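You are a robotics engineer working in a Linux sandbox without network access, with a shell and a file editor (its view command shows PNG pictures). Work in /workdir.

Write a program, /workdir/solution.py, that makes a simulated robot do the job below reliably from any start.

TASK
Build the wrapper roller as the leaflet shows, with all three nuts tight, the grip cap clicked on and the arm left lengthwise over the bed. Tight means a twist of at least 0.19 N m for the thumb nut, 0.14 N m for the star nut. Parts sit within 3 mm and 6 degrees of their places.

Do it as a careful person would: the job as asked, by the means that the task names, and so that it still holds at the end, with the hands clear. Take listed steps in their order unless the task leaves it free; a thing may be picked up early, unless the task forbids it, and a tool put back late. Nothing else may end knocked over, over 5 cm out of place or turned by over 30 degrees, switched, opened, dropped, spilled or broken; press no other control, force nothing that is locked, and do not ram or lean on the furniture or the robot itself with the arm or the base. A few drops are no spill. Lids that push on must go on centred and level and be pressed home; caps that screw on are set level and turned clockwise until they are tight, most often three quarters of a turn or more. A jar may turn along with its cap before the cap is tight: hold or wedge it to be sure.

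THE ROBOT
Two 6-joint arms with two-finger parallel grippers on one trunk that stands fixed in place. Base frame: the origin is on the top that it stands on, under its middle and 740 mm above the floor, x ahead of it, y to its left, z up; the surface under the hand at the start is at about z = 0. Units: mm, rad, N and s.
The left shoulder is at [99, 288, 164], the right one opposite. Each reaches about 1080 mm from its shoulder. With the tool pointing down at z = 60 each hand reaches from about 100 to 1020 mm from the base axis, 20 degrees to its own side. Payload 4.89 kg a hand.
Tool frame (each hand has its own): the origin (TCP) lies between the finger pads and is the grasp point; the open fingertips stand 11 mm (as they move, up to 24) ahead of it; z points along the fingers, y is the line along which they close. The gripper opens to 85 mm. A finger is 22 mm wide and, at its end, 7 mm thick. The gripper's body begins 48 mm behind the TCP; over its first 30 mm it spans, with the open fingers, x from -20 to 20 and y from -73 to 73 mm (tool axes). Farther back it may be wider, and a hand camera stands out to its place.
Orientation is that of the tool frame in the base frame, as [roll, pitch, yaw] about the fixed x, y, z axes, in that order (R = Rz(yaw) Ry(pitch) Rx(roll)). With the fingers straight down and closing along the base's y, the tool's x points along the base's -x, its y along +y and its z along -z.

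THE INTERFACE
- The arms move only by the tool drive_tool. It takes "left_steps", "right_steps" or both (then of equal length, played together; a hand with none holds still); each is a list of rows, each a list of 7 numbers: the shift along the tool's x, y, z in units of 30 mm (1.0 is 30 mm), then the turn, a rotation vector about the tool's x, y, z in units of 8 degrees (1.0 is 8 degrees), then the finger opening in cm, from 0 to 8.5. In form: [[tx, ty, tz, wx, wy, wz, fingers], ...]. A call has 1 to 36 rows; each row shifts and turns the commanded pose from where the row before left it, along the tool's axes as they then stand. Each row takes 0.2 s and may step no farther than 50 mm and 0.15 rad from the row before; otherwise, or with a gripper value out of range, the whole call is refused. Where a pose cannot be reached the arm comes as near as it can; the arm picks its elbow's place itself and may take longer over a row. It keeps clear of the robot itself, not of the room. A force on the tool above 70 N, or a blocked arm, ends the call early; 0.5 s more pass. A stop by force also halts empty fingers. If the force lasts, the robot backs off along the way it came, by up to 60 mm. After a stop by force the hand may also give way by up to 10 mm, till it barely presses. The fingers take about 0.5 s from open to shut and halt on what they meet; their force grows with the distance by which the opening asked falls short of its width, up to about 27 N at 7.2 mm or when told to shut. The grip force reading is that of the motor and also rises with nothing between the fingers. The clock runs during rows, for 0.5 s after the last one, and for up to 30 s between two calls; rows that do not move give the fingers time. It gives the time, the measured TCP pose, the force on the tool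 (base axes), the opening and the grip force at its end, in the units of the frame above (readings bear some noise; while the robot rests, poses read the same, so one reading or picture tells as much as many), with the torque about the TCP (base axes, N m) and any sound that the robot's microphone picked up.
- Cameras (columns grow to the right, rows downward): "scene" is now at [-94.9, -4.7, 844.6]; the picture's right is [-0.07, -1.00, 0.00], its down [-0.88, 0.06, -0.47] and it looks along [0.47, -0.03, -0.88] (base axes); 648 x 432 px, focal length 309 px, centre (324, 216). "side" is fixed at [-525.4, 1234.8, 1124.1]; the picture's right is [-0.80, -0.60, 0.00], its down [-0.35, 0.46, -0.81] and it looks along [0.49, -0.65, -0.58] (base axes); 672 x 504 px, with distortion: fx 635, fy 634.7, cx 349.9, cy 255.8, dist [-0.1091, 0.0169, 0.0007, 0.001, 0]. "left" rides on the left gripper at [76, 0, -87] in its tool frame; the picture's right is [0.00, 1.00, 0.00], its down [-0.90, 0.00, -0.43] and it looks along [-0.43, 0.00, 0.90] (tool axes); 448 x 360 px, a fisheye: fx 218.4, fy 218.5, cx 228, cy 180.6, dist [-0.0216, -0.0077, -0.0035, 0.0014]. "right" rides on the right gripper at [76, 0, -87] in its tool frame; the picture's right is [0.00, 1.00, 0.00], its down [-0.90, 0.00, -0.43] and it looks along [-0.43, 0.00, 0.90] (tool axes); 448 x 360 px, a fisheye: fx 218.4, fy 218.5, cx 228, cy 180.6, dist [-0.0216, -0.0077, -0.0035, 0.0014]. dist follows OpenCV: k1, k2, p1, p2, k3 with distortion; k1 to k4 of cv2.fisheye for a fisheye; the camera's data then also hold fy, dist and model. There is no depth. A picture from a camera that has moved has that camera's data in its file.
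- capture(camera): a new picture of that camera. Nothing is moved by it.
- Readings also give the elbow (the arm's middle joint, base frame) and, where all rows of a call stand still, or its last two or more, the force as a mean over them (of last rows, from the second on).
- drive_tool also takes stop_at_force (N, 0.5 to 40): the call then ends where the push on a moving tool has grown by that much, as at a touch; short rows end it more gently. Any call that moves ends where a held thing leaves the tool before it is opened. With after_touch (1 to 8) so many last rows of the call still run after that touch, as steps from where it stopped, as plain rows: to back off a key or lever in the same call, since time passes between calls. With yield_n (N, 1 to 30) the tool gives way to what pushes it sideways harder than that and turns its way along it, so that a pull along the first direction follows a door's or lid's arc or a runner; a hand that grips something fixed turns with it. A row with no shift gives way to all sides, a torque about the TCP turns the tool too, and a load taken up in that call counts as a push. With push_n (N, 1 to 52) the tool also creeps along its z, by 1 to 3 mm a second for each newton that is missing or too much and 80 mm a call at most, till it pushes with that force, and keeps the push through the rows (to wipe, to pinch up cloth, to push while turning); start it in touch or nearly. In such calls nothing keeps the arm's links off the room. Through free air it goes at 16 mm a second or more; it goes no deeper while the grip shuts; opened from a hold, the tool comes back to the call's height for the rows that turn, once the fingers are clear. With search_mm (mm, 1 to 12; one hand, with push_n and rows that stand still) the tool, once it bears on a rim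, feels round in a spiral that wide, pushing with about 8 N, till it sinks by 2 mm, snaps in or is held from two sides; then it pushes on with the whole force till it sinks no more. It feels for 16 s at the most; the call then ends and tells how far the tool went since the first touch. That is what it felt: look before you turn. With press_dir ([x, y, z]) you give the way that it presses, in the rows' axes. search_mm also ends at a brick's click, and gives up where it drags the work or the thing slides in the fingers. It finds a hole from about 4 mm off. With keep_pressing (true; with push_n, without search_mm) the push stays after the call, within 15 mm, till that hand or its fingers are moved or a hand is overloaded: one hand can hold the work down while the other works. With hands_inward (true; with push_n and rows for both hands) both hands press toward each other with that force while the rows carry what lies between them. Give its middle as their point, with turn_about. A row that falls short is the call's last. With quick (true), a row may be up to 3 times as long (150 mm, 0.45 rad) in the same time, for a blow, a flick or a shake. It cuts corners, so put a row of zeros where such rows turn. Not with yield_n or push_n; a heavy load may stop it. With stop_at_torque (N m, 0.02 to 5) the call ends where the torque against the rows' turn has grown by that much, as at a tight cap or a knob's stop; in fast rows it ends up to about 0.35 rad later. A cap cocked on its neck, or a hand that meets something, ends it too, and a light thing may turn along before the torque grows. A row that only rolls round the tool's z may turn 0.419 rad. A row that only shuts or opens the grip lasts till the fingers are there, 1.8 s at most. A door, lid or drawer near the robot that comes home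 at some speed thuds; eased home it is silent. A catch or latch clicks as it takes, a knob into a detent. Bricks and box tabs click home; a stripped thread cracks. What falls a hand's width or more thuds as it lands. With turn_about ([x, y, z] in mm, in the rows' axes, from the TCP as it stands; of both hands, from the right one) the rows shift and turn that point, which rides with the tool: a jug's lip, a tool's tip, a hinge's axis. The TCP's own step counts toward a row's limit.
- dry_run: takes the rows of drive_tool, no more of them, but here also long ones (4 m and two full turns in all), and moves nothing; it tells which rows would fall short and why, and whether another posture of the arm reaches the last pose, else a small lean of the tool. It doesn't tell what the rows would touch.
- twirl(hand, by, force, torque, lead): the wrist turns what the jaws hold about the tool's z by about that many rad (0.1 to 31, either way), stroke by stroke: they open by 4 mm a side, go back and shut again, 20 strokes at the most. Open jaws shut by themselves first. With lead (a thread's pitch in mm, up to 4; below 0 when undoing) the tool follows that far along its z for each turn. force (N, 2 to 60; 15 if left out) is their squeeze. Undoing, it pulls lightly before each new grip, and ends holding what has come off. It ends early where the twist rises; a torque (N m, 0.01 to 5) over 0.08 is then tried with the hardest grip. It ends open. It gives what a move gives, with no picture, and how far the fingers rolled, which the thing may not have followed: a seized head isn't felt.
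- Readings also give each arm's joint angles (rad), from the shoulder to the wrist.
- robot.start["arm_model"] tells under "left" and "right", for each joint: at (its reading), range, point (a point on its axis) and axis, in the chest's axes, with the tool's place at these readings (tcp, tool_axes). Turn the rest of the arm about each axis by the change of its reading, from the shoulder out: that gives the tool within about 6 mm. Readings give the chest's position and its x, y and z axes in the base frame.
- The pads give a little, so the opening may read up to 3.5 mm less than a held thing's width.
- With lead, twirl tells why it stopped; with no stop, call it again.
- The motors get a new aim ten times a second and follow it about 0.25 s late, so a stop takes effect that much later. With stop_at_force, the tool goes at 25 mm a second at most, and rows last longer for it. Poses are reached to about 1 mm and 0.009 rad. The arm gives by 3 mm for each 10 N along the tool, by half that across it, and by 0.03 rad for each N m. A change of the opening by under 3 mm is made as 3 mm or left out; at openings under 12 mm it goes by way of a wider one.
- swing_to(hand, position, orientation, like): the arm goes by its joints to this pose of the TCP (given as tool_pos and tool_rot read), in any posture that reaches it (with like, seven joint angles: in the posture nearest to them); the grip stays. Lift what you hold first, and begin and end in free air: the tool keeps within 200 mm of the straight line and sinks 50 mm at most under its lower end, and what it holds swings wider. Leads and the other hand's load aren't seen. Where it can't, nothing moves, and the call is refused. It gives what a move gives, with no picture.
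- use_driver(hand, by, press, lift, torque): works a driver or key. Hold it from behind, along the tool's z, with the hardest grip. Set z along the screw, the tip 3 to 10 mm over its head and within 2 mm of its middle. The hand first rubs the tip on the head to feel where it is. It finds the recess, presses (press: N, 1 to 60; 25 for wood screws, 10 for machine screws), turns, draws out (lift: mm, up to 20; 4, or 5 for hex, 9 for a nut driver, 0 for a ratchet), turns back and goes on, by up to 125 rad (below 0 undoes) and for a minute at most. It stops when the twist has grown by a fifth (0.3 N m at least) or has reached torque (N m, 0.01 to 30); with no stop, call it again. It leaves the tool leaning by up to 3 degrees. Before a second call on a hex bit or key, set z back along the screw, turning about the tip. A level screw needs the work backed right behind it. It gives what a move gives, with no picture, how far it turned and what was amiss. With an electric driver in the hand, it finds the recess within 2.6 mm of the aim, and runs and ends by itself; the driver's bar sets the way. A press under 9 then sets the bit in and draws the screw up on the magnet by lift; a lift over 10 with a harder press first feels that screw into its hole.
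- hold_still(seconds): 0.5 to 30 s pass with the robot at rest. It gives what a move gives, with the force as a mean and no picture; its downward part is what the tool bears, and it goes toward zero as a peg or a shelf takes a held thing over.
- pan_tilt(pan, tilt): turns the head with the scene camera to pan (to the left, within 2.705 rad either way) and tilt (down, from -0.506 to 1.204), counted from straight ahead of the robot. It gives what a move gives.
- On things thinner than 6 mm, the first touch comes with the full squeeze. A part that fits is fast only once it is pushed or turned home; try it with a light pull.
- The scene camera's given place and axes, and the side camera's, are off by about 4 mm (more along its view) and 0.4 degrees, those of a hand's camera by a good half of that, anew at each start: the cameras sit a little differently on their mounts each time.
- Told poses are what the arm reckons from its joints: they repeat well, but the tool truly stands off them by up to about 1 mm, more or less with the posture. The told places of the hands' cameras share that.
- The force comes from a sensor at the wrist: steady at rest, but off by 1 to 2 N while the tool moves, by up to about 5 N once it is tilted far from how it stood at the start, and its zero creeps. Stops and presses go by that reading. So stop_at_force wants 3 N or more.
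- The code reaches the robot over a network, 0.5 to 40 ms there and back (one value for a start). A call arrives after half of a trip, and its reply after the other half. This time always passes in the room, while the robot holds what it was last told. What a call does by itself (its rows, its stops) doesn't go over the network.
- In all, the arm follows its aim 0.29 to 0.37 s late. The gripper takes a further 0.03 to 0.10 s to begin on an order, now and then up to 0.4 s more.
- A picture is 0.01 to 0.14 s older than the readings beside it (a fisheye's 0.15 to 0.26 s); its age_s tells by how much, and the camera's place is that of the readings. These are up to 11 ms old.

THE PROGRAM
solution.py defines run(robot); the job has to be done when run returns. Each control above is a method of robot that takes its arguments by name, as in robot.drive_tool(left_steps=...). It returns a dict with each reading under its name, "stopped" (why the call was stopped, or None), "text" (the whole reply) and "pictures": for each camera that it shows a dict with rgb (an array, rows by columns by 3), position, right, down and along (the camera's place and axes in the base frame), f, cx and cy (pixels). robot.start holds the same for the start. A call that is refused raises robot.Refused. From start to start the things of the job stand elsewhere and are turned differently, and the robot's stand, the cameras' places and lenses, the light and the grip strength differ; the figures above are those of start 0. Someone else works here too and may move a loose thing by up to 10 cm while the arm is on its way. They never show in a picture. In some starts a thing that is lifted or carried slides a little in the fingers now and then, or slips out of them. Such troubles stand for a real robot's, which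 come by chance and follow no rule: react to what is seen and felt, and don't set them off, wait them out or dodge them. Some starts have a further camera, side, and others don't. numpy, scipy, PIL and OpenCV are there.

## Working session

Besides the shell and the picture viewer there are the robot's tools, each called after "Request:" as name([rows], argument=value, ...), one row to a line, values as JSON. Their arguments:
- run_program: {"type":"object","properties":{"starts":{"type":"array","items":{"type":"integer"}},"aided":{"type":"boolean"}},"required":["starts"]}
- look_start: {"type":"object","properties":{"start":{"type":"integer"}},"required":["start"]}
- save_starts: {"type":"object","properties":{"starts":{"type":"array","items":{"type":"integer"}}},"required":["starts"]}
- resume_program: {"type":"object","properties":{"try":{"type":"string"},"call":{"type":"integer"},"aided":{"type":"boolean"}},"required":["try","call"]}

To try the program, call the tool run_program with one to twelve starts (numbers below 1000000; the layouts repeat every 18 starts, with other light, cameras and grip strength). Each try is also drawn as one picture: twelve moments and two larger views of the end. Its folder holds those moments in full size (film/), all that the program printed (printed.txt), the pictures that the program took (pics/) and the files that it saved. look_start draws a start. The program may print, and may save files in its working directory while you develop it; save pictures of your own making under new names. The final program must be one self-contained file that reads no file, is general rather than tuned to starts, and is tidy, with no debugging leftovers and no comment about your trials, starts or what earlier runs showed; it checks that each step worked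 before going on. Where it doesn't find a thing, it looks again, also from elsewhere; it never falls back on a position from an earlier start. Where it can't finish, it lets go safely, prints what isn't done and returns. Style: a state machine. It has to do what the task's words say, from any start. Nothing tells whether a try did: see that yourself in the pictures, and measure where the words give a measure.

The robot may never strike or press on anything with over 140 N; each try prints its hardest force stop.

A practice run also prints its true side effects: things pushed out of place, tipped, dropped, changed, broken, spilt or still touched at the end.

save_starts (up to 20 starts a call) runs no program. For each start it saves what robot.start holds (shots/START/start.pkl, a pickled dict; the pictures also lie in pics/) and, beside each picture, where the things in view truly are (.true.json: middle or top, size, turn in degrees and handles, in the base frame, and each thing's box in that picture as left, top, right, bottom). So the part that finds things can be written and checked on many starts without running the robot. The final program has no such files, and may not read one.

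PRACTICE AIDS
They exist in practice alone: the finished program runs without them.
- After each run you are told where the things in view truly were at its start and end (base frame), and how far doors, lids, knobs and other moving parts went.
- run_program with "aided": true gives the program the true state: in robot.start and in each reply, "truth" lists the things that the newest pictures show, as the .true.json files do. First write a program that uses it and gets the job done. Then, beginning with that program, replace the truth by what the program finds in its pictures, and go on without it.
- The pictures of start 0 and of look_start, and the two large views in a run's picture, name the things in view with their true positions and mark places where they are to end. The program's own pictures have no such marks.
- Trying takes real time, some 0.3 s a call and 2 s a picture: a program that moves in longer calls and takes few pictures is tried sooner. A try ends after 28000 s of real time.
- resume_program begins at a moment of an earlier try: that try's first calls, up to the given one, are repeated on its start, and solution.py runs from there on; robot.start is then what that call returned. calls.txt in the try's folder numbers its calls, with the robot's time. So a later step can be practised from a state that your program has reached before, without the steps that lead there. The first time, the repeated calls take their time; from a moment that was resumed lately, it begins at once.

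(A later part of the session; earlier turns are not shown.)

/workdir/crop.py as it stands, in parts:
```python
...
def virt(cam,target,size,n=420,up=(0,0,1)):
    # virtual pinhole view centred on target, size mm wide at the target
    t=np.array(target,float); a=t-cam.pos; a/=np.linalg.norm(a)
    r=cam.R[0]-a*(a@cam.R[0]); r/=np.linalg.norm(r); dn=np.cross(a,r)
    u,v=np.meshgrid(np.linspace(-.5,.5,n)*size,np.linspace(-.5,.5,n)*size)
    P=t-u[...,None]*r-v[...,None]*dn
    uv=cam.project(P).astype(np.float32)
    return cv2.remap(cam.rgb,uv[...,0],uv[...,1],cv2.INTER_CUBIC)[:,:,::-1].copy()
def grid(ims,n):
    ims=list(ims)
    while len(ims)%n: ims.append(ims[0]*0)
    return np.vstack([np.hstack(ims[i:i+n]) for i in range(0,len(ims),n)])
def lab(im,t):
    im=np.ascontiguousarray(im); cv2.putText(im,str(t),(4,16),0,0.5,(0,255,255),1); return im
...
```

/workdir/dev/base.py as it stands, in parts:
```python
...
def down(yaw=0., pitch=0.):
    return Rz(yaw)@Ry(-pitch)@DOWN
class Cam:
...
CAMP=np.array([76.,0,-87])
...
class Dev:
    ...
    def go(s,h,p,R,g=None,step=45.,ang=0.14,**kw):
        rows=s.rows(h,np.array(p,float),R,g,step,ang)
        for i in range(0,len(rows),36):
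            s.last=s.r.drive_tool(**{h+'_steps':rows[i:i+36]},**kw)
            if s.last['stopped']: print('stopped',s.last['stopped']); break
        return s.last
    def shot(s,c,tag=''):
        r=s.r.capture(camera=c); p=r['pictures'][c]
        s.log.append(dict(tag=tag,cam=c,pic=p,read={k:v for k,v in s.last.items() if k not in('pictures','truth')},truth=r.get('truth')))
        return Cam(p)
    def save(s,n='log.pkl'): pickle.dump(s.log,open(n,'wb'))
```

View /workdir/v/a.png

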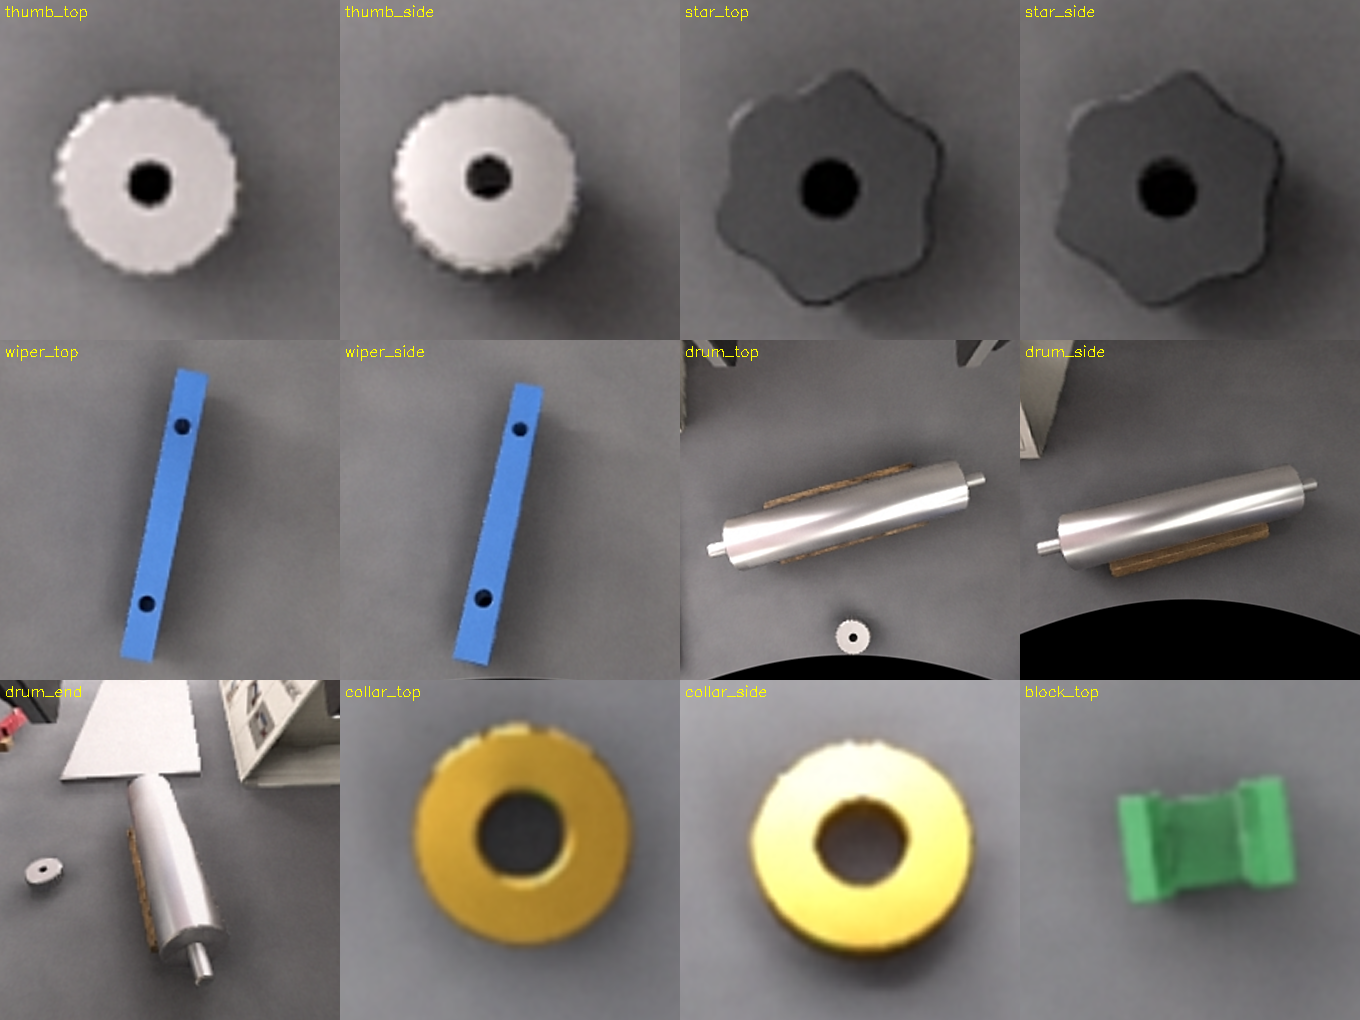

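View /workdir/v/b.png

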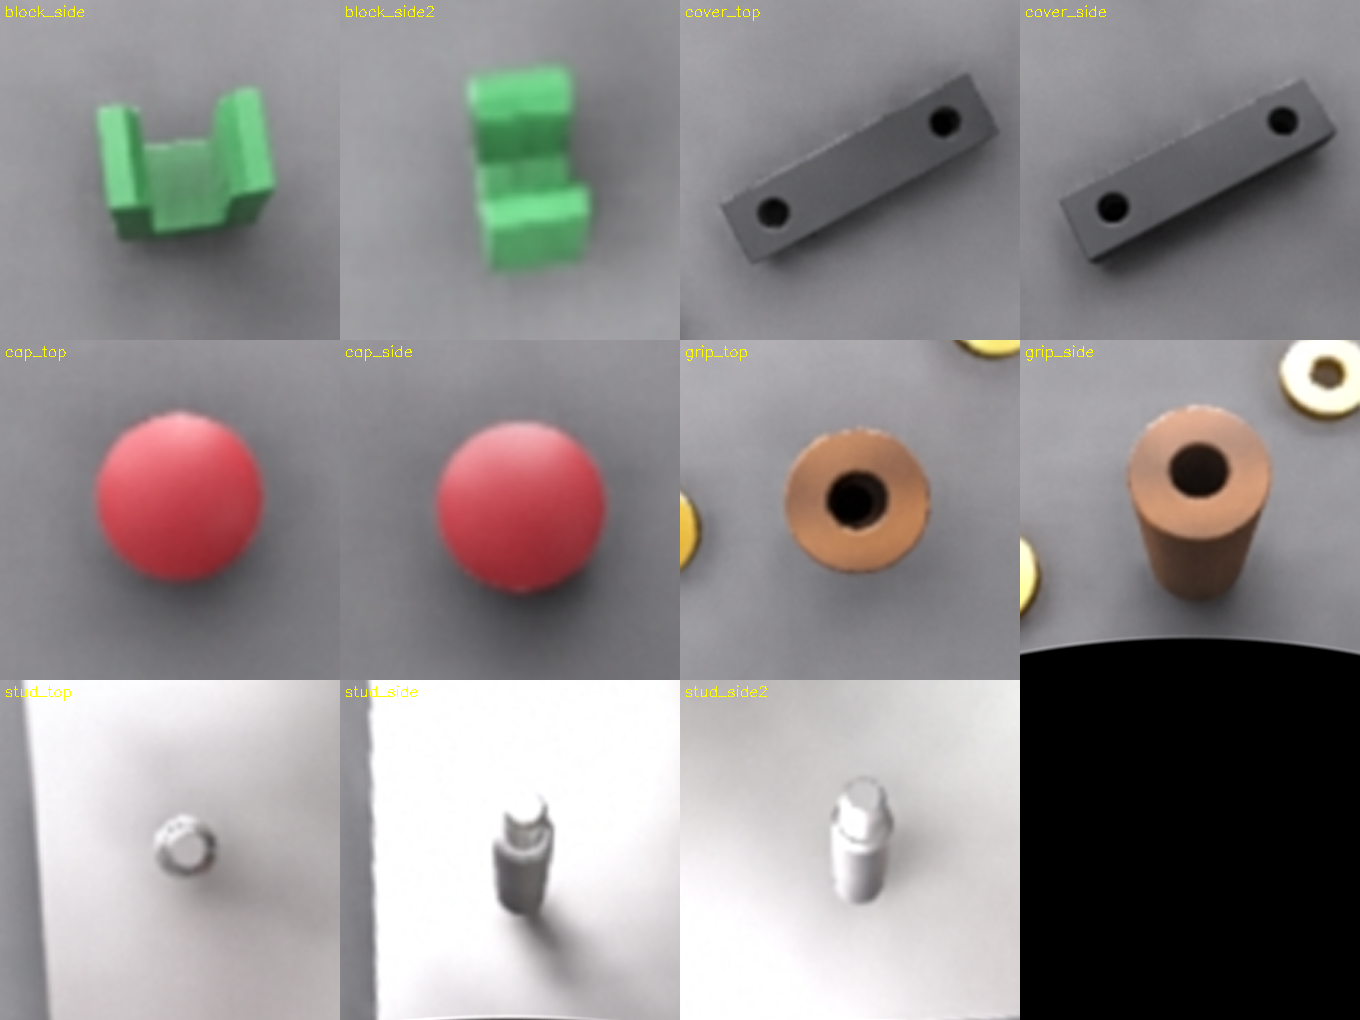

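```bash
cd /workdir; cat > dev/e3.py <<'E'
def run(robot):
    d=Dev(robot)
    def show(r,t,h='right'):
        print(t,r['time_s'],r[h+'_tool_pos'],r[h+'_tool_rot'],r[h+'_ft_force'],r[h+'_gripper_width'],r[h+'_gripper_force'],r['stopped'],list(r['pictures']))
    r=d.go('right',[400,-100,300],down()); show(r,'a')
    r=d.go('right',[300,-200,100],down()); print(r['text']); print(r.keys())
    for i in range(3): show(robot.drive_tool(right_steps=[[0,0,0,0,0,0,8.5]]),'zero')
    show(robot.hold_still(seconds=1),'hold')
    for i in range(6): show(robot.drive_tool(right_steps=[[0.2/30,0,0,0,0,0,8.5]]),'x-.2')
    for i in range(6): show(robot.drive_tool(right_steps=[[0,0.2/30,0,0,0,0,8.5]]),'y+.2')
    for i in range(4): show(robot.drive_tool(right_steps=[[0,0,0,0,0,0.1/8,8.5]]),'rz.1')
    for i in range(3):
        show(robot.drive_tool(right_steps=[[1,0,0,0,0,0,8.5]]),'x-30')
        show(robot.drive_tool(right_steps=[[-1,0,0,0,0,0,8.5]]),'x+30')
    for i in range(2):
        show(robot.drive_tool(right_steps=[[1,0,0,0,0,0,8.5]]+[[0,0,0,0,0,0,8.5]]*3),'x-30 w')
        show(robot.drive_tool(right_steps=[[-1,0,0,0,0,0,8.5]]+[[0,0,0,0,0,0,8.5]]*3),'x+30 w')
    d.last=robot.hold_still(seconds=0.5)
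    for g in (8.5,7,6,5,4,3.2,2.4,1.4,0.):
        d.go('right',[330,-160,35],down(),g)
        d.last=robot.hold_still(seconds=1); show(d.last,'above')
        d.shot('right',f'g{g}')
        z=11+13*(1-(g/8.5)**2.5)
        d.go('right',[330,-160,z+5],down())
        r=robot.drive_tool(right_steps=[[0,0,0.5/30,0,0,0,g]]*24,stop_at_force=4); show(r,'touch')
        d.last=robot.hold_still(seconds=0.5); show(d.last,'   ')
        if g==3.2:
            print(r['text'])
            for i in range(5): d.last=robot.drive_tool(right_steps=[[0,0,0.5/30,0,0,0,g]]+[[0,0,0,0,0,0,g]]*2); show(d.last,'   push')
            for i in range(9): d.last=robot.drive_tool(right_steps=[[0,0,-0.5/30,0,0,0,g]]+[[0,0,0,0,0,0,g]]*2); show(d.last,'   back')
        d.go('right',[330,-160,35],down())
    d.go('right',[330,-160,200],down())
    rows=d.rows('right',np.array([0,-50,100.]),down())
    r=robot.dry_run(right_steps=rows); print(r)
    r=robot.dry_run(right_steps=[[0,0,0,0,0,40,0]]); print(r)
    r=robot.dry_run(right_steps=[[0,0,0,0,0,-40,0]]); print(r)
    r=robot.dry_run(right_steps=[[0,1,0,0,0,0,0]]); print(r)
    d.save()
E
cat dev/base.py dev/e3.py > solution.py
```

```text
(no output)
```

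Request:
run_program(starts=[0])

```text
start 0: the program ran to its end; ended at 127 s after 115 calls; force stops 0; side effects: none; picture: runs/004_start0/film.png
truly, at the start (base frame, mm): roller bed middle [408.0, 29.0, 30.0], turned -86.0 degrees; swing arm middle [216.0, 24.0, 61.0], turned -92.0 degrees; brass collar middle [325.0, 274.0, 4.0], turned -171.0 degrees; brass collar middle [490.0, 347.0, 4.0], turned -50.0 degrees; brass collar middle [417.0, 461.0, 4.0], turned 170.0 degrees; bearing block middle [261.0, 300.0, 13.0], turned -173.0 degrees; bearing cover middle [317.0, 399.0, 5.0], turned 28.0 degrees; bearing block middle [549.0, 383.0, 13.0], turned -52.0 degrees; bearing cover middle [256.0, 466.0, 5.0], turned -112.0 degrees; dough wiper middle [289.0, -455.0, 13.0], turned -11.0 degrees; steel drum middle [471.0, -303.0, 27.0], turned 15.0 degrees; wooden grip middle [426.0, 394.0, 38.0], turned 149.0 degrees; thumb nut middle [251.0, -265.0, 8.0], turned 74.0 degrees; thumb nut middle [378.0, -307.0, 8.0], turned 61.0 degrees; star nut middle [183.0, -291.0, 9.0], turned -158.0 degrees; grip cap middle [235.0, 394.0, 8.0], turned 74.0 degrees
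truly, at the end (base frame, mm): roller bed middle [408.0, 29.0, 30.0], turned -86.0 degrees; swing arm middle [216.0, 24.0, 61.0], turned -92.0 degrees; brass collar middle [325.0, 274.0, 4.0], turned -171.0 degrees; brass collar middle [490.0, 347.0, 4.0], turned -50.0 degrees; brass collar middle [417.0, 461.0, 4.0], turned 170.0 degrees; bearing block middle [261.0, 300.0, 13.0], turned -173.0 degrees; bearing cover middle [317.0, 399.0, 5.0], turned 28.0 degrees; bearing block middle [549.0, 383.0, 13.0], turned -52.0 degrees; bearing cover middle [256.0, 466.0, 5.0], turned -112.0 degrees; dough wiper middle [289.0, -455.0, 13.0], turned -11.0 degrees; steel drum middle [471.0, -303.0, 27.0], turned 15.0 degrees; wooden grip middle [426.0, 394.0, 38.0], turned 149.0 degrees; thumb nut middle [251.0, -265.0, 8.0], turned 74.0 degrees; thumb nut middle [378.0, -307.0, 8.0], turned 61.0 degrees; star nut middle [183.0, -291.0, 9.0], turned -158.0 degrees; grip cap middle [235.0, 394.0, 8.0], turned 74.0 degrees

above 102.9 [330.7, -160.0, 34.9] [3.14, 0.002, -3.14] [0.0, -0.2, -0.2] 24.4 0.0 None []
touch 106.7 [330.1, -160.3, 23.8] [3.14, 0.0, 3.135] [-0.3, -0.4, 0.4] 24.4 0.1 stopped in row 12 (right hand): the force on the tool changed by as much as was asked; the commanded pose now lies on the row's line, as far along as the tool got []
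    107.7 [330.1, -160.3, 23.8] [3.14, 0.0, 3.135] [0.0, -0.3, 0.3] 24.4 0.0 None []
above 111.4 [331.1, -159.4, 35.0] [3.14, 0.0, -3.14] [-0.1, -0.7, -0.1] 14.4 0.1 None []
touch 115.2 [329.9, -160.4, 24.3] [-3.135, 0.0, -3.14] [-0.1, 0.0, 0.4] 14.4 0.0 stopped in row 12 (right hand): the force on the tool changed by as much as was asked; the commanded pose now lies on the row's line, as far along as the tool got []
    116.2 [329.9, -160.4, 24.3] [-3.135, 0.0, -3.14] [0.0, -0.2, 0.2] 14.4 0.0 None []
above 120.0 [329.6, -160.6, 34.2] [3.14, 0.0, -3.14] [-0.2, 0.0, 0.0] 0.0 20.0 None []
touch 123.8 [329.9, -159.7, 23.7] [-3.134, 0.0, 3.135] [0.2, -0.4, 0.3] 0.0 20.6 stopped in row 13 (right hand): the force on the tool changed by as much as was asked; the commanded pose now lies on the row's line, as far along as the tool got []
    124.9 [329.9, -159.7, 23.7] [-3.134, 0.0, 3.135] [0.2, -0.3, 0.3] 0.0 20.5 None []
{'stopped': None, 'text': "right hand would fall short: row 9 (row 9: the arm would meet the robot's body; short by 20.0 mm and 0.0 rad; no clear posture reaches the last pose from here)", 'right hand would fall short': "row 9 (row 9: the arm would meet the robot's body; short by 20.0 mm and 0.0 rad; no clear posture reaches the last pose from here)", 'pictures': {}}
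{'stopped': None, 'text': 'right hand would fall short: row 1 (row 1: joint 6 at its end (1 is at the shoulder); short by 1.0 mm and 2.915 rad; another posture of the arm reaches the last pose)', 'right hand would fall short': 'row 1 (row 1: joint 6 at its end (1 is at the shoulder); short by 1.0 mm and 2.915 rad; another posture of the arm reaches the last pose)', 'pictures': {}}
{'stopped': None, 'text': 'right hand would fall short: row 1 (row 1: joint 6 at its end (1 is at the shoulder); short by 1.0 mm and 2.129 rad; another posture of the arm reaches the last pose)', 'right hand would fall short': 'row 1 (row 1: joint 6 at its end (1 is at the shoulder); short by 1.0 mm and 2.129 rad; another posture of the arm reaches the last pose)', 'pictures': {}}
{'stopped': None, 'text': 'every row is in reach', 'every row is in reach': '', 'pictures': {}}
```

```bash
cd /workdir; cut -c1-170 runs/004_start0/printed.txt
```

```text
a 1.6 [399.9, -99.9, 299.9] [3.142, 0.002, 3.14] [0.4, 0.2, 0.1] 85.2 0.1 None []
time_s: 3.4
left_tool_pos: [640.8, 451.6, 284.6]
left_tool_rot: [3.142, 0.0, -3.141]
left_ft_force: [0.1, 0.1, -0.1]
left_torque: [-0.01, 0.01, 0.01]
left_gripper_width: 85.2
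left_gripper_force: 0.1
left_joint angles: [-0.288, 0.183, 0.0, 1.529, 1.712, 1.571, -0.288]
left_elbow: [136.9, 435.0, 582.0]
right_tool_pos: [299.8, -199.2, 100.3]
right_tool_rot: [3.14, 0.0, 3.141]
right_ft_force: [0.0, -0.1, 0.6]
right_torque: [0.04, -0.02, 0.01]
right_gripper_width: 85.2
right_gripper_force: 0.1
right_joint angles: [0.318, -0.29, 0.0, 2.485, 2.196, 1.569, 0.319]
right_elbow: [-57.9, -450.9, 571.0]
right joints allow a turn about the tool's z of: [2.618, -3.316]
chest position: [0.0, -0.0, 164.1]
chest axes: [[1.0, -0.0001, 0.0], [0.0001, 1.0, 0.0], [0.0, 0.0, 1.0]]
head pan, tilt: [-0.072, 1.077]
dict_keys(['stopped', 'text', 'time_s', 'left_tool_pos', 'left_tool_rot', 'left_ft_force', 'left_torque', 'left_gripper_width', 'left_gripper_force', 'left_joint angles',
zero 4.2 [299.6, -199.4, 100.0] [3.142, 0.0, 3.141] [-0.2, 0.2, 0.5] 85.2 0.1 None []
zero 5.0 [299.7, -199.3, 100.0] [3.142, 0.0, 3.141] [0.1, 0.2, 0.4] 85.2 0.1 None []
zero 5.8 [299.7, -199.3, 100.0] [3.142, 0.0, 3.141] [0.1, -0.1, 0.4] 85.2 0.0 None []
hold 7.3 [299.7, -199.3, 100.0] [3.142, 0.0, 3.141] [0.2, 0.1, 0.5] 85.2 0.1 None []
x-.2 8.1 [299.7, -199.3, 100.0] [3.142, 0.0, 3.141] [0.0, 0.0, 0.4] 85.2 0.0 None []
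x-.2 8.9 [299.7, -199.3, 100.0] [3.142, 0.0, 3.141] [-0.2, -0.2, 0.3] 85.2 0.0 None []
x-.2 9.7 [299.7, -199.3, 100.0] [3.142, 0.0, 3.141] [0.2, 0.1, 0.4] 85.2 0.0 None []
x-.2 10.5 [299.7, -199.3, 100.0] [3.142, 0.0, 3.141] [0.3, -0.1, 0.4] 85.2 0.1 None []
x-.2 11.3 [298.5, -199.4, 100.1] [3.142, 0.0, 3.141] [0.3, 0.0, 0.3] 85.2 0.0 None []
x-.2 12.1 [298.6, -199.5, 100.1] [3.142, 0.0, 3.141] [0.1, -0.3, 0.5] 85.2 0.1 None []
y+.2 12.9 [298.6, -199.4, 100.1] [3.142, 0.0, 3.141] [0.3, 0.1, 0.5] 85.2 0.1 None []
y+.2 13.7 [298.6, -199.5, 100.1] [3.142, 0.0, 3.141] [0.3, -0.1, 0.4] 85.2 0.1 None []
y+.2 14.5 [298.6, -199.5, 100.1] [3.142, 0.0, 3.141] [-0.2, -0.1, 0.5] 85.2 0.0 None []
y+.2 15.3 [298.6, -199.5, 100.1] [3.142, 0.0, 3.141] [0.0, 0.2, 0.4] 85.2 0.0 None []
y+.2 16.1 [298.6, -199.5, 100.1] [3.142, 0.0, 3.141] [0.2, 0.0, 0.6] 85.2 0.0 None []
y+.2 16.9 [298.5, -198.2, 99.8] [3.142, 0.0, 3.141] [0.3, 0.3, 0.3] 85.2 0.0 None []
rz.1 17.7 [298.5, -198.3, 99.9] [3.142, 0.0, 3.141] [0.2, 0.0, 0.0] 85.2 0.0 None []
rz.1 18.5 [298.5, -198.3, 99.8] [3.142, 0.0, 3.141] [0.4, -0.1, 0.2] 85.2 0.0 None []
rz.1 19.3 [298.5, -198.2, 99.9] [3.142, 0.0, 3.141] [0.6, 0.1, -0.2] 85.2 0.0 None []
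rz.1 20.1 [298.5, -198.3, 99.9] [3.142, 0.0, 3.141] [0.3, 0.0, 0.2] 85.2 0.0 None []
x-30 20.9 [269.2, -198.8, 99.6] [3.142, 0.002, 3.141] [0.0, 0.0, 0.1] 85.2 0.0 None []
x+30 21.7 [299.1, -198.3, 100.0] [3.142, -0.002, 3.14] [-0.1, -0.3, -0.2] 85.2 0.1 None []
x-30 22.5 [268.7, -198.8, 99.8] [3.142, 0.002, 3.141] [0.3, -0.1, -0.1] 85.2 0.1 None []
x+30 23.3 [299.1, -198.3, 100.0] [3.142, -0.004, 3.14] [-0.2, -0.3, 0.1] 85.2 0.0 None []
x-30 24.1 [268.5, -198.7, 99.6] [-3.141, 0.002, -3.142] [0.6, -0.3, 0.0] 85.2 0.1 None []
x+30 25.0 [298.4, -198.4, 100.0] [-3.141, 0.0, -3.142] [-0.2, 0.1, 0.0] 85.2 0.1 None []
x-30 w 26.4 [268.9, -198.6, 100.0] [-3.141, 0.0, -3.142] [0.0, -0.2, 0.0] 85.2 0.1 None []
x+30 w 27.8 [298.8, -198.7, 100.1] [-3.141, 0.0, -3.142] [-0.5, -0.2, 0.1] 85.2 0.0 None []
x-30 w 29.2 [268.5, -199.0, 100.0] [-3.141, 0.0, 3.14] [0.4, 0.1, -0.1] 85.2 0.0 None []
x+30 w 30.6 [298.7, -198.7, 100.2] [-3.141, 0.0, -3.142] [-0.1, 0.0, -0.2] 85.2 0.0 None []
above 34.1 [329.3, -159.9, 34.6] [3.141, 0.0, -3.141] [0.4, -0.5, 0.1] 85.2 0.0 None []
touch 38.2 [330.6, -159.9, 10.7] [3.141, 0.0, -3.141] [0.4, 0.2, 0.6] 85.2 0.0 stopped in row 14 (right hand): the force on the tool changed by as much as was asked; the 
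    39.3 [330.7, -159.9, 10.7] [3.141, 0.0, 3.14] [0.0, 0.4, 0.5] 85.2 0.3 None []
above 43.0 [330.7, -159.7, 34.8] [3.14, 0.0, -3.141] [0.1, 0.1, -0.1] 70.0 0.0 None []
touch 47.5 [329.4, -160.4, 16.1] [3.141, 0.0, 3.14] [0.1, 0.3, 0.8] 70.0 0.0 stopped in row 16 (right hand): the force on the tool changed by as much as was asked; the co
    48.5 [329.4, -160.4, 16.1] [3.141, 0.0, -3.141] [0.4, 0.3, 0.7] 70.0 0.0 None []
above 51.6 [330.4, -160.5, 35.0] [-3.135, -0.009, -3.141] [0.1, -0.2, 0.2] 60.0 0.1 None []
touch 55.9 [329.3, -159.3, 18.6] [-3.142, 0.002, 3.133] [-0.1, 0.2, 0.8] 60.0 0.0 stopped in row 15 (right hand): the force on the tool changed by as much as was asked; t
    56.9 [329.3, -159.3, 18.7] [3.14, 0.002, 3.131] [0.0, 0.3, 0.7] 60.0 0.0 None []
above 60.6 [330.2, -159.7, 34.6] [-3.142, 0.0, -3.14] [0.0, 0.1, -0.2] 50.0 0.0 None []
touch 64.7 [329.8, -159.6, 20.9] [-3.142, 0.0, -3.14] [0.2, 0.3, 0.5] 50.0 0.0 stopped in row 14 (right hand): the force on the tool changed by as much as was asked; the 
    65.8 [329.8, -159.6, 20.9] [-3.142, 0.0, -3.14] [0.0, 0.0, 0.4] 50.0 0.0 None []
above 69.4 [330.4, -159.8, 34.9] [3.14, 0.0, -3.14] [-0.2, 0.0, -0.3] 40.0 0.0 None []
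touch 72.9 [329.7, -159.9, 22.4] [-3.134, 0.0, 3.134] [0.0, -0.4, 1.0] 40.0 0.2 stopped in row 11 (right hand): the force on the tool changed by as much as was asked; the
    73.9 [329.7, -159.9, 22.4] [-3.134, 0.0, 3.134] [-0.1, -0.3, 0.8] 40.0 0.1 None []
above 77.6 [329.6, -159.9, 34.8] [3.14, 0.002, -3.14] [0.1, -0.1, -0.3] 32.0 0.1 None []
touch 81.5 [329.6, -159.8, 23.4] [3.14, 0.002, -3.14] [0.1, 0.2, -0.2] 32.4 0.0 stopped in row 12 (right hand): the force on the tool changed by as much as was asked; the
    82.5 [329.6, -159.8, 23.4] [3.14, 0.002, -3.14] [0.0, -0.2, -0.3] 32.4 0.1 None []
time_s: 81.5
left_tool_pos: [640.8, 452.0, 284.6]
left_tool_rot: [3.142, 0.0, -3.141]
left_ft_force: [-0.1, -0.2, -0.7]
left_torque: [0.04, -0.01, 0.0]
left_gripper_width: 85.2
left_gripper_force: 0.0
left_joint angles: [-0.288, 0.183, 0.0, 1.529, 1.712, 1.571, -0.288]
left_elbow: [137.0, 435.0, 582.0]
right_tool_pos: [329.6, -159.8, 23.4]
right_tool_rot: [3.14, 0.002, -3.14]
right_ft_force: [0.1, 0.2, -0.2]
right_torque: [-0.04, 0.01, 0.0]
right_gripper_width: 32.4
right_gripper_force: 0.0
right_joint angles: [0.4, 0.065, 0.0, 2.475, 2.541, 1.569, 0.398]
right_elbow: [82.1, -403.0, 588.1]
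right joints allow a turn about the tool's z of: [2.618, -3.316]
chest position: [0.0, -0.0, 164.1]
chest axes: [[1.0, 0.0, 0.0], [0.0, 1.0, 0.0], [0.0, 0.0, 1.0]]
head pan, tilt: [-0.072, 1.077]
stopped in row 12 (right hand): the force on the tool changed by as much as was asked; the commanded pose now lies on the row's line, as far along as the tool got
   push 83.7 [329.6, -159.8, 23.4] [3.14, 0.002, -3.14] [-0.1, -0.1, -0.2] 32.4 0.1 None []
   push 84.9 [329.7, -159.8, 23.3] [3.14, 0.0, -3.14] [-0.5, -0.1, 2.4] 32.4 0.4 None []
   push 86.1 [329.7, -159.8, 23.3] [3.14, 0.0, -3.14] [-0.8, -0.5, 2.4] 32.4 0.1 None []
   push 87.3 [329.7, -159.7, 23.3] [3.141, 0.0, -3.14] [-1.3, -0.6, 5.6] 32.4 0.3 None []
   push 88.5 [329.7, -159.7, 23.3] [3.141, 0.0, -3.14] [-1.4, -0.5, 5.6] 32.4 0.6 None []
   back 89.7 [329.7, -159.7, 23.3] [3.141, 0.0, -3.14] [-1.3, -0.6, 5.6] 32.4 0.1 None []
   back 90.8 [329.7, -159.7, 23.3] [3.141, 0.0, -3.14] [-1.6, -0.6, 5.6] 32.4 0.4 None []
   back 92.0 [329.7, -159.7, 23.3] [3.141, 0.0, -3.14] [-0.7, -0.4, 3.1] 32.4 0.1 None []
   back 93.2 [329.7, -159.7, 23.3] [3.141, 0.0, -3.14] [-0.8, -0.7, 2.8] 32.4 0.5 None []
   back 94.5 [329.7, -159.8, 23.4] [3.14, 0.002, -3.14] [0.0, -0.4, -0.2] 32.4 0.1 None []
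   back 95.7 [329.7, -159.8, 23.4] [3.14, 0.002, -3.14] [-0.1, -0.4, 0.0] 32.4 0.2 None []
   back 96.8 [329.7, -160.0, 24.3] [3.14, 0.002, -3.14] [0.0, -0.6, -0.1] 32.4 0.0 None []
   back 98.0 [329.7, -160.0, 24.3] [3.14, 0.002, -3.14] [0.2, -0.7, -0.3] 32.4 0.1 None []
   back 99.2 [329.7, -159.9, 25.1] [3.14, 0.002, -3.14] [-0.3, -0.8, -0.2] 32.4 0.1 None []
above 102.9 [330.7, -160.0, 34.9] [3.14, 0.002, -3.14] [0.0, -0.2, -0.2] 24.4 0.0 None []
touch 106.7 [330.1, -160.3, 23.8] [3.14, 0.0, 3.135] [-0.3, -0.4, 0.4] 24.4 0.1 stopped in row 12 (right hand): the force on the tool changed by as much as was asked; the
    107.7 [330.1, -160.3, 23.8] [3.14, 0.0, 3.135] [0.0, -0.3, 0.3] 24.4 0.0 None []
above 111.4 [331.1, -159.4, 35.0] [3.14, 0.0, -3.14] [-0.1, -0.7, -0.1] 14.4 0.1 None []
touch 115.2 [329.9, -160.4, 24.3] [-3.135, 0.0, -3.14] [-0.1, 0.0, 0.4] 14.4 0.0 stopped in row 12 (right hand): the force on the tool changed by as much as was asked; th
    116.2 [329.9, -160.4, 24.3] [-3.135, 0.0, -3.14] [0.0, -0.2, 0.2] 14.4 0.0 None []
above 120.0 [329.6, -160.6, 34.2] [3.14, 0.0, -3.14] [-0.2, 0.0, 0.0] 0.0 20.0 None []
touch 123.8 [329.9, -159.7, 23.7] [-3.134, 0.0, 3.135] [0.2, -0.4, 0.3] 0.0 20.6 stopped in row 13 (right hand): the force on the tool changed by as much as was asked; th
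    124.9 [329.9, -159.7, 23.7] [-3.134, 0.0, 3.135] [0.2, -0.3, 0.3] 0.0 20.5 None []
{'stopped': None, 'text': "right hand would fall short: row 9 (row 9: the arm would meet the robot's body; short by 20.0 mm and 0.0 rad; no clear posture reaches the last
{'stopped': None, 'text': 'right hand would fall short: row 1 (row 1: joint 6 at its end (1 is at the shoulder); short by 1.0 mm and 2.915 rad; another posture of the arm
{'stopped': None, 'text': 'right hand would fall short: row 1 (row 1: joint 6 at its end (1 is at the shoulder); short by 1.0 mm and 2.129 rad; another posture of the arm
{'stopped': None, 'text': 'every row is in reach', 'every row is in reach': '', 'pictures': {}}
```

```bash
cd /workdir; cat > dev/e4.py <<'E'
def look(d,h,target,dist,yaw,pitch,tag,off=0):
    R=down(math.radians(yaw),math.radians(pitch))
    a=math.radians(25.5-off); ray=R@np.array([-math.sin(a),0,math.cos(a)])
    p=np.array(target,float)-ray*dist-R@CAMP
    t=d.r.dry_run(**{h+'_steps':d.rows(h,p,R)})['text']
    if 'every' not in t: print(tag,t); return
    r=d.go(h,p,R); print(tag,np.round(p),r[h+'_tool_pos'])
    d.last=d.r.hold_still(seconds=0.5)
    d.shot(h,tag)
def run(robot):
    d=Dev(robot)
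    def show(r,t,h='right'):
        print(t,r['time_s'],r[h+'_tool_pos'],r[h+'_tool_rot'])
    r=d.go('right',[400,-100,300],down()); show(r,'a')
    for s in (2.2,3,5,8,15):
        show(robot.drive_tool(right_steps=[[1,0.5,0,0,0,0.5,8.5],[0,0,0,0,0,-0.5,8.5],[0,0,-s/30,0,0,0,8.5]]),f'-{s}')
        show(robot.drive_tool(right_steps=[[0,0,0,0,0,0.5,8.5],[-1,-0.5,0,0,0,-0.5,8.5],[0,0,s/30,0,0,0,8.5]]),f'+{s}')
    d.last=robot.hold_still(seconds=0.5)
    d.go('left',[500,600,350],down())
    A=np.array([216,24.]); u=np.array([math.cos(math.radians(-92)),math.sin(math.radians(-92))])
    P=lambda s,z: list(A+u*s)+[z]
    d.go('right',[330,-20,260],down())
    d.go('right',[330,-20,260],down(math.radians(150)))
    for s,n in ((-110,'A'),(0,'M'),(100,'B')):
        look(d,'right',P(s,25),210,178,45,'far'+n,10)
    d.go('right',[330,-20,260],down(math.radians(150)))
    d.go('right',[330,-20,260],down(math.radians(60)))
    d.go('right',[300,-20,260],down(math.radians(0)))
    for s,n in ((-143,'hub'),(-90,'fA'),(-40,'p1'),(40,'p2'),(90,'fB')):
        look(d,'right',P(s,40),135 if s<50 else 150,0,-8,'top'+n,17)
    d.go('right',[280,-70,220],down(0))
    look(d,'right',P(143,119),130,0,-8,'toppost',17)
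    d.go('right',[330,-100,300],down(0))
    d.go('right',[450,-550,350],down(0))
    d.go('left',[400,300,260],down())
    d.go('left',[300,200,260],down(math.radians(-90)))
    look(d,'left',P(-110,25),190,-60,45,'leftA',10)
    look(d,'left',P(-110,25),190,-92,40,'leftA2',10)
    look(d,'left',P(-110,25),190,-130,45,'leftA3',10)
    d.go('left',[300,200,260],down(math.radians(-90)))
    look(d,'left',P(88,35),150,-92,15,'leftB',-5)
    d.go('left',[300,100,260],down(math.radians(-90)))
    look(d,'left',P(120,55),230,-140,45,'leftB2',10)
    d.go('left',[330,200,260],down(math.radians(-90)))
    for n,t,yaw in [('block',[261,300,13],-173),('cap',[235,394,8],-160),('stud',[398,184,35],-70)]:
        d.go('left',[t[0]+60,t[1],260],down(math.radians(yaw)))
        look(d,'left',t,190,yaw,45,n+'_low',12)
        d.go('left',[t[0]+60,t[1],260],down(math.radians(yaw)))
    d.go('left',[400,550,350],down())
    d.go('right',[400,-300,260],down(0))
    for n,t,yaw in [('thumb',[378,-307,8],-90),('star',[183,-291,8],170),('drum',[471,-303,27],-75)]:
        d.go('right',[400,-250,260],down(math.radians(yaw/2)))
        d.go('right',[400,-250,260],down(math.radians(yaw)))
        look(d,'right',t,190 if n!='drum' else 250,yaw,45,n+'_low',12)
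        d.go('right',[400,-250,260],down(math.radians(yaw)))
        d.go('right',[400,-250,260],down(math.radians(yaw/2)))
    d.save()
E
cat dev/base.py dev/e4.py > solution.py
```

```text
(no output)
```

Request:
run_program(starts=[0])

```text
start 0: the program ran to its end; ended at 127 s after 111 calls; force stops 0; side effects: none; picture: runs/005_start0/film.png
truly, at the start (base frame, mm): roller bed middle [408.0, 29.0, 30.0], turned -86.0 degrees; swing arm middle [216.0, 24.0, 61.0], turned -92.0 degrees; brass collar middle [325.0, 274.0, 4.0], turned -171.0 degrees; brass collar middle [490.0, 347.0, 4.0], turned -50.0 degrees; brass collar middle [417.0, 461.0, 4.0], turned 170.0 degrees; bearing block middle [261.0, 300.0, 13.0], turned -173.0 degrees; bearing cover middle [317.0, 399.0, 5.0], turned 28.0 degrees; bearing block middle [549.0, 383.0, 13.0], turned -52.0 degrees; bearing cover middle [256.0, 466.0, 5.0], turned -112.0 degrees; dough wiper middle [289.0, -455.0, 13.0], turned -11.0 degrees; steel drum middle [471.0, -303.0, 27.0], turned 15.0 degrees; wooden grip middle [426.0, 394.0, 38.0], turned 149.0 degrees; thumb nut middle [251.0, -265.0, 8.0], turned 74.0 degrees; thumb nut middle [378.0, -307.0, 8.0], turned 61.0 degrees; star nut middle [183.0, -291.0, 9.0], turned -158.0 degrees; grip cap middle [235.0, 394.0, 8.0], turned 74.0 degrees
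truly, at the end (base frame, mm): roller bed middle [408.0, 29.0, 30.0], turned -86.0 degrees; swing arm middle [216.0, 24.0, 61.0], turned -92.0 degrees; brass collar middle [325.0, 274.0, 4.0], turned -171.0 degrees; brass collar middle [490.0, 347.0, 4.0], turned -50.0 degrees; brass collar middle [417.0, 461.0, 4.0], turned 170.0 degrees; bearing block middle [261.0, 300.0, 13.0], turned -173.0 degrees; bearing cover middle [317.0, 399.0, 5.0], turned 28.0 degrees; bearing block middle [549.0, 383.0, 13.0], turned -52.0 degrees; bearing cover middle [256.0, 466.0, 5.0], turned -112.0 degrees; dough wiper middle [289.0, -455.0, 13.0], turned -11.0 degrees; steel drum middle [471.0, -303.0, 27.0], turned 15.0 degrees; wooden grip middle [426.0, 394.0, 38.0], turned 149.0 degrees; thumb nut middle [251.0, -265.0, 8.0], turned 74.0 degrees; thumb nut middle [378.0, -307.0, 8.0], turned 61.0 degrees; star nut middle [183.0, -291.0, 9.0], turned -158.0 degrees; grip cap middle [235.0, 394.0, 8.0], turned 74.0 degrees
a 1.6 [399.9, -99.9, 300.0] [3.142, 0.002, 3.14]
-2.2 2.8 [370.1, -84.7, 301.9] [-3.142, 0.001, 3.138]
+2.2 4.0 [399.4, -101.8, 299.9] [3.142, 0.002, -3.142]
-3 5.2 [368.7, -86.9, 303.1] [-3.14, -0.003, -3.141]
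+3 6.4 [398.4, -103.5, 300.0] [3.14, 0.003, -3.14]
-5 7.6 [367.9, -89.0, 305.1] [-3.141, -0.004, -3.14]
+5 8.8 [396.8, -105.5, 300.2] [-3.141, -0.002, -3.14]
-8 10.0 [366.8, -91.2, 308.3] [3.142, 0.0, 3.14]
+8 11.2 [396.0, -107.8, 300.1] [3.142, 0.0, -3.142]
-15 12.4 [365.9, -93.0, 315.0] [-3.14, 0.004, 3.138]
+15 13.6 [394.2, -109.9, 300.0] [3.14, 0.0, 3.14]
farA [287. 132. 121.] [287.4, 131.6, 120.0]
farM [283.  22. 121.] [283.0, 21.5, 120.8]
farB [280. -78. 121.] [280.4, -78.5, 121.0]
tophub [283. 167.  78.] [281.0, 167.6, 78.1]
topfA [281. 114.  78.] [281.7, 113.6, 78.1]
topp1 [279.  64.  78.] [279.7, 63.9, 78.2]
topp2 [277. -16.  78.] [276.5, -16.4, 78.5]
topfB [275. -66.  93.] [274.1, -65.6, 93.5]
toppost [ 273. -119.  152.] [273.1, -119.1, 152.2]
leftA left hand would fall short: row 6, 7 (row 6: the arm would meet the robot's body; short by 26.0 mm and 0.14 rad; no clear posture reaches the last pose from here; it does with the tool turned by [0.454, 0.262, 0.0] rad about the base axes)
leftA2 left hand would fall short: row 5 (row 5: the arm would meet the robot's body; short by 14.0 mm and 0.052 rad; no clear posture reaches the last pose from here; it does with the tool turned by [0.0, 0.192, -0.175] rad about the base axes)
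leftA3 [252. 172. 111.] [251.5, 171.7, 111.6]
leftB [213. -53.  76.] [211.8, -51.5, 75.3]
leftB2 [277. -41. 160.] [278.0, -41.4, 159.7]
block_low left hand would fall short: row 1, 3, 5 (row 1: joint 6 at its end (1 is at the shoulder); short by 9.0 mm and 0.052 rad; no clear posture reaches the last pose from here; it does with the tool turned by [0.192, 0.017, -0.192] rad about the base axes)
cap_low left hand would fall short: row 1, 2, 3, 4, 5, 6 (row 1: joint 6 at its end (1 is at the shoulder); short by 23.0 mm and 0.087 rad; another posture of the arm reaches the last pose)
stud_low [382. 228. 126.] [382.3, 228.7, 126.6]
thumb_low [ 378. -260.   99.] [377.8, -260.6, 99.5]
star_low right hand would fall short: row 6 (row 6: joint 6 at its end (1 is at the shoulder); short by 40.0 mm and 0.14 rad; no clear posture reaches the last pose from here; it does with the tool turned by [0.175, -0.035, -0.192] rad about the base axes)
drum_low [ 446. -208.  150.] [446.3, -207.8, 150.9]
```

```bash
cd /workdir; head -12 runs/005*/printed.txt
```

```text
a 1.6 [399.9, -99.9, 300.0] [3.142, 0.002, 3.14]
-2.2 2.8 [370.1, -84.7, 301.9] [-3.142, 0.001, 3.138]
+2.2 4.0 [399.4, -101.8, 299.9] [3.142, 0.002, -3.142]
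-3 5.2 [368.7, -86.9, 303.1] [-3.14, -0.003, -3.141]
+3 6.4 [398.4, -103.5, 300.0] [3.14, 0.003, -3.14]
-5 7.6 [367.9, -89.0, 305.1] [-3.141, -0.004, -3.14]
+5 8.8 [396.8, -105.5, 300.2] [-3.141, -0.002, -3.14]
-8 10.0 [366.8, -91.2, 308.3] [3.142, 0.0, 3.14]
+8 11.2 [396.0, -107.8, 300.1] [3.142, 0.0, -3.142]
-15 12.4 [365.9, -93.0, 315.0] [-3.14, 0.004, 3.138]
+15 13.6 [394.2, -109.9, 300.0] [3.14, 0.0, 3.14]
farA [287. 132. 121.] [287.4, 131.6, 120.0]
```

```bash
cd /workdir; cat > t1.py <<'E'
from crop import *
L={e['tag']:e for e in pickle.load(open('runs/005_start0/log.pkl','rb'))}
A=np.array([216,24.]); u=np.array([math.cos(math.radians(-92)),math.sin(math.radians(-92))])
P=lambda s,z: list(A+u*s)+[z]
V=[('farA',P(-110,30),140),('farB',P(115,45),170),('leftA3',P(-110,30),140),('leftB',P(100,30),140),('leftB2',P(115,45),170),('farM',P(0,30),260)]
cv2.imwrite('v/a.png',grid([lab(virt(Cam(L[t]['pic']),p,s,660),t) for t,p,s in V],2))
V=[('tophub',P(-143,30),70),('topfA',P(-90,30),90),('topfB',P(90,30),90),('toppost',P(143,100),60),('stud_low',[398,184,35],70),('thumb_low',[378,-307,8],50),('drum_low',[450,-250,27],140)]
cv2.imwrite('v/b.png',grid([lab(virt(Cam(L[t]['pic']),p,s,450),t) for t,p,s in V],3))
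E
python3 t1.py
```

```text
(no output)
```

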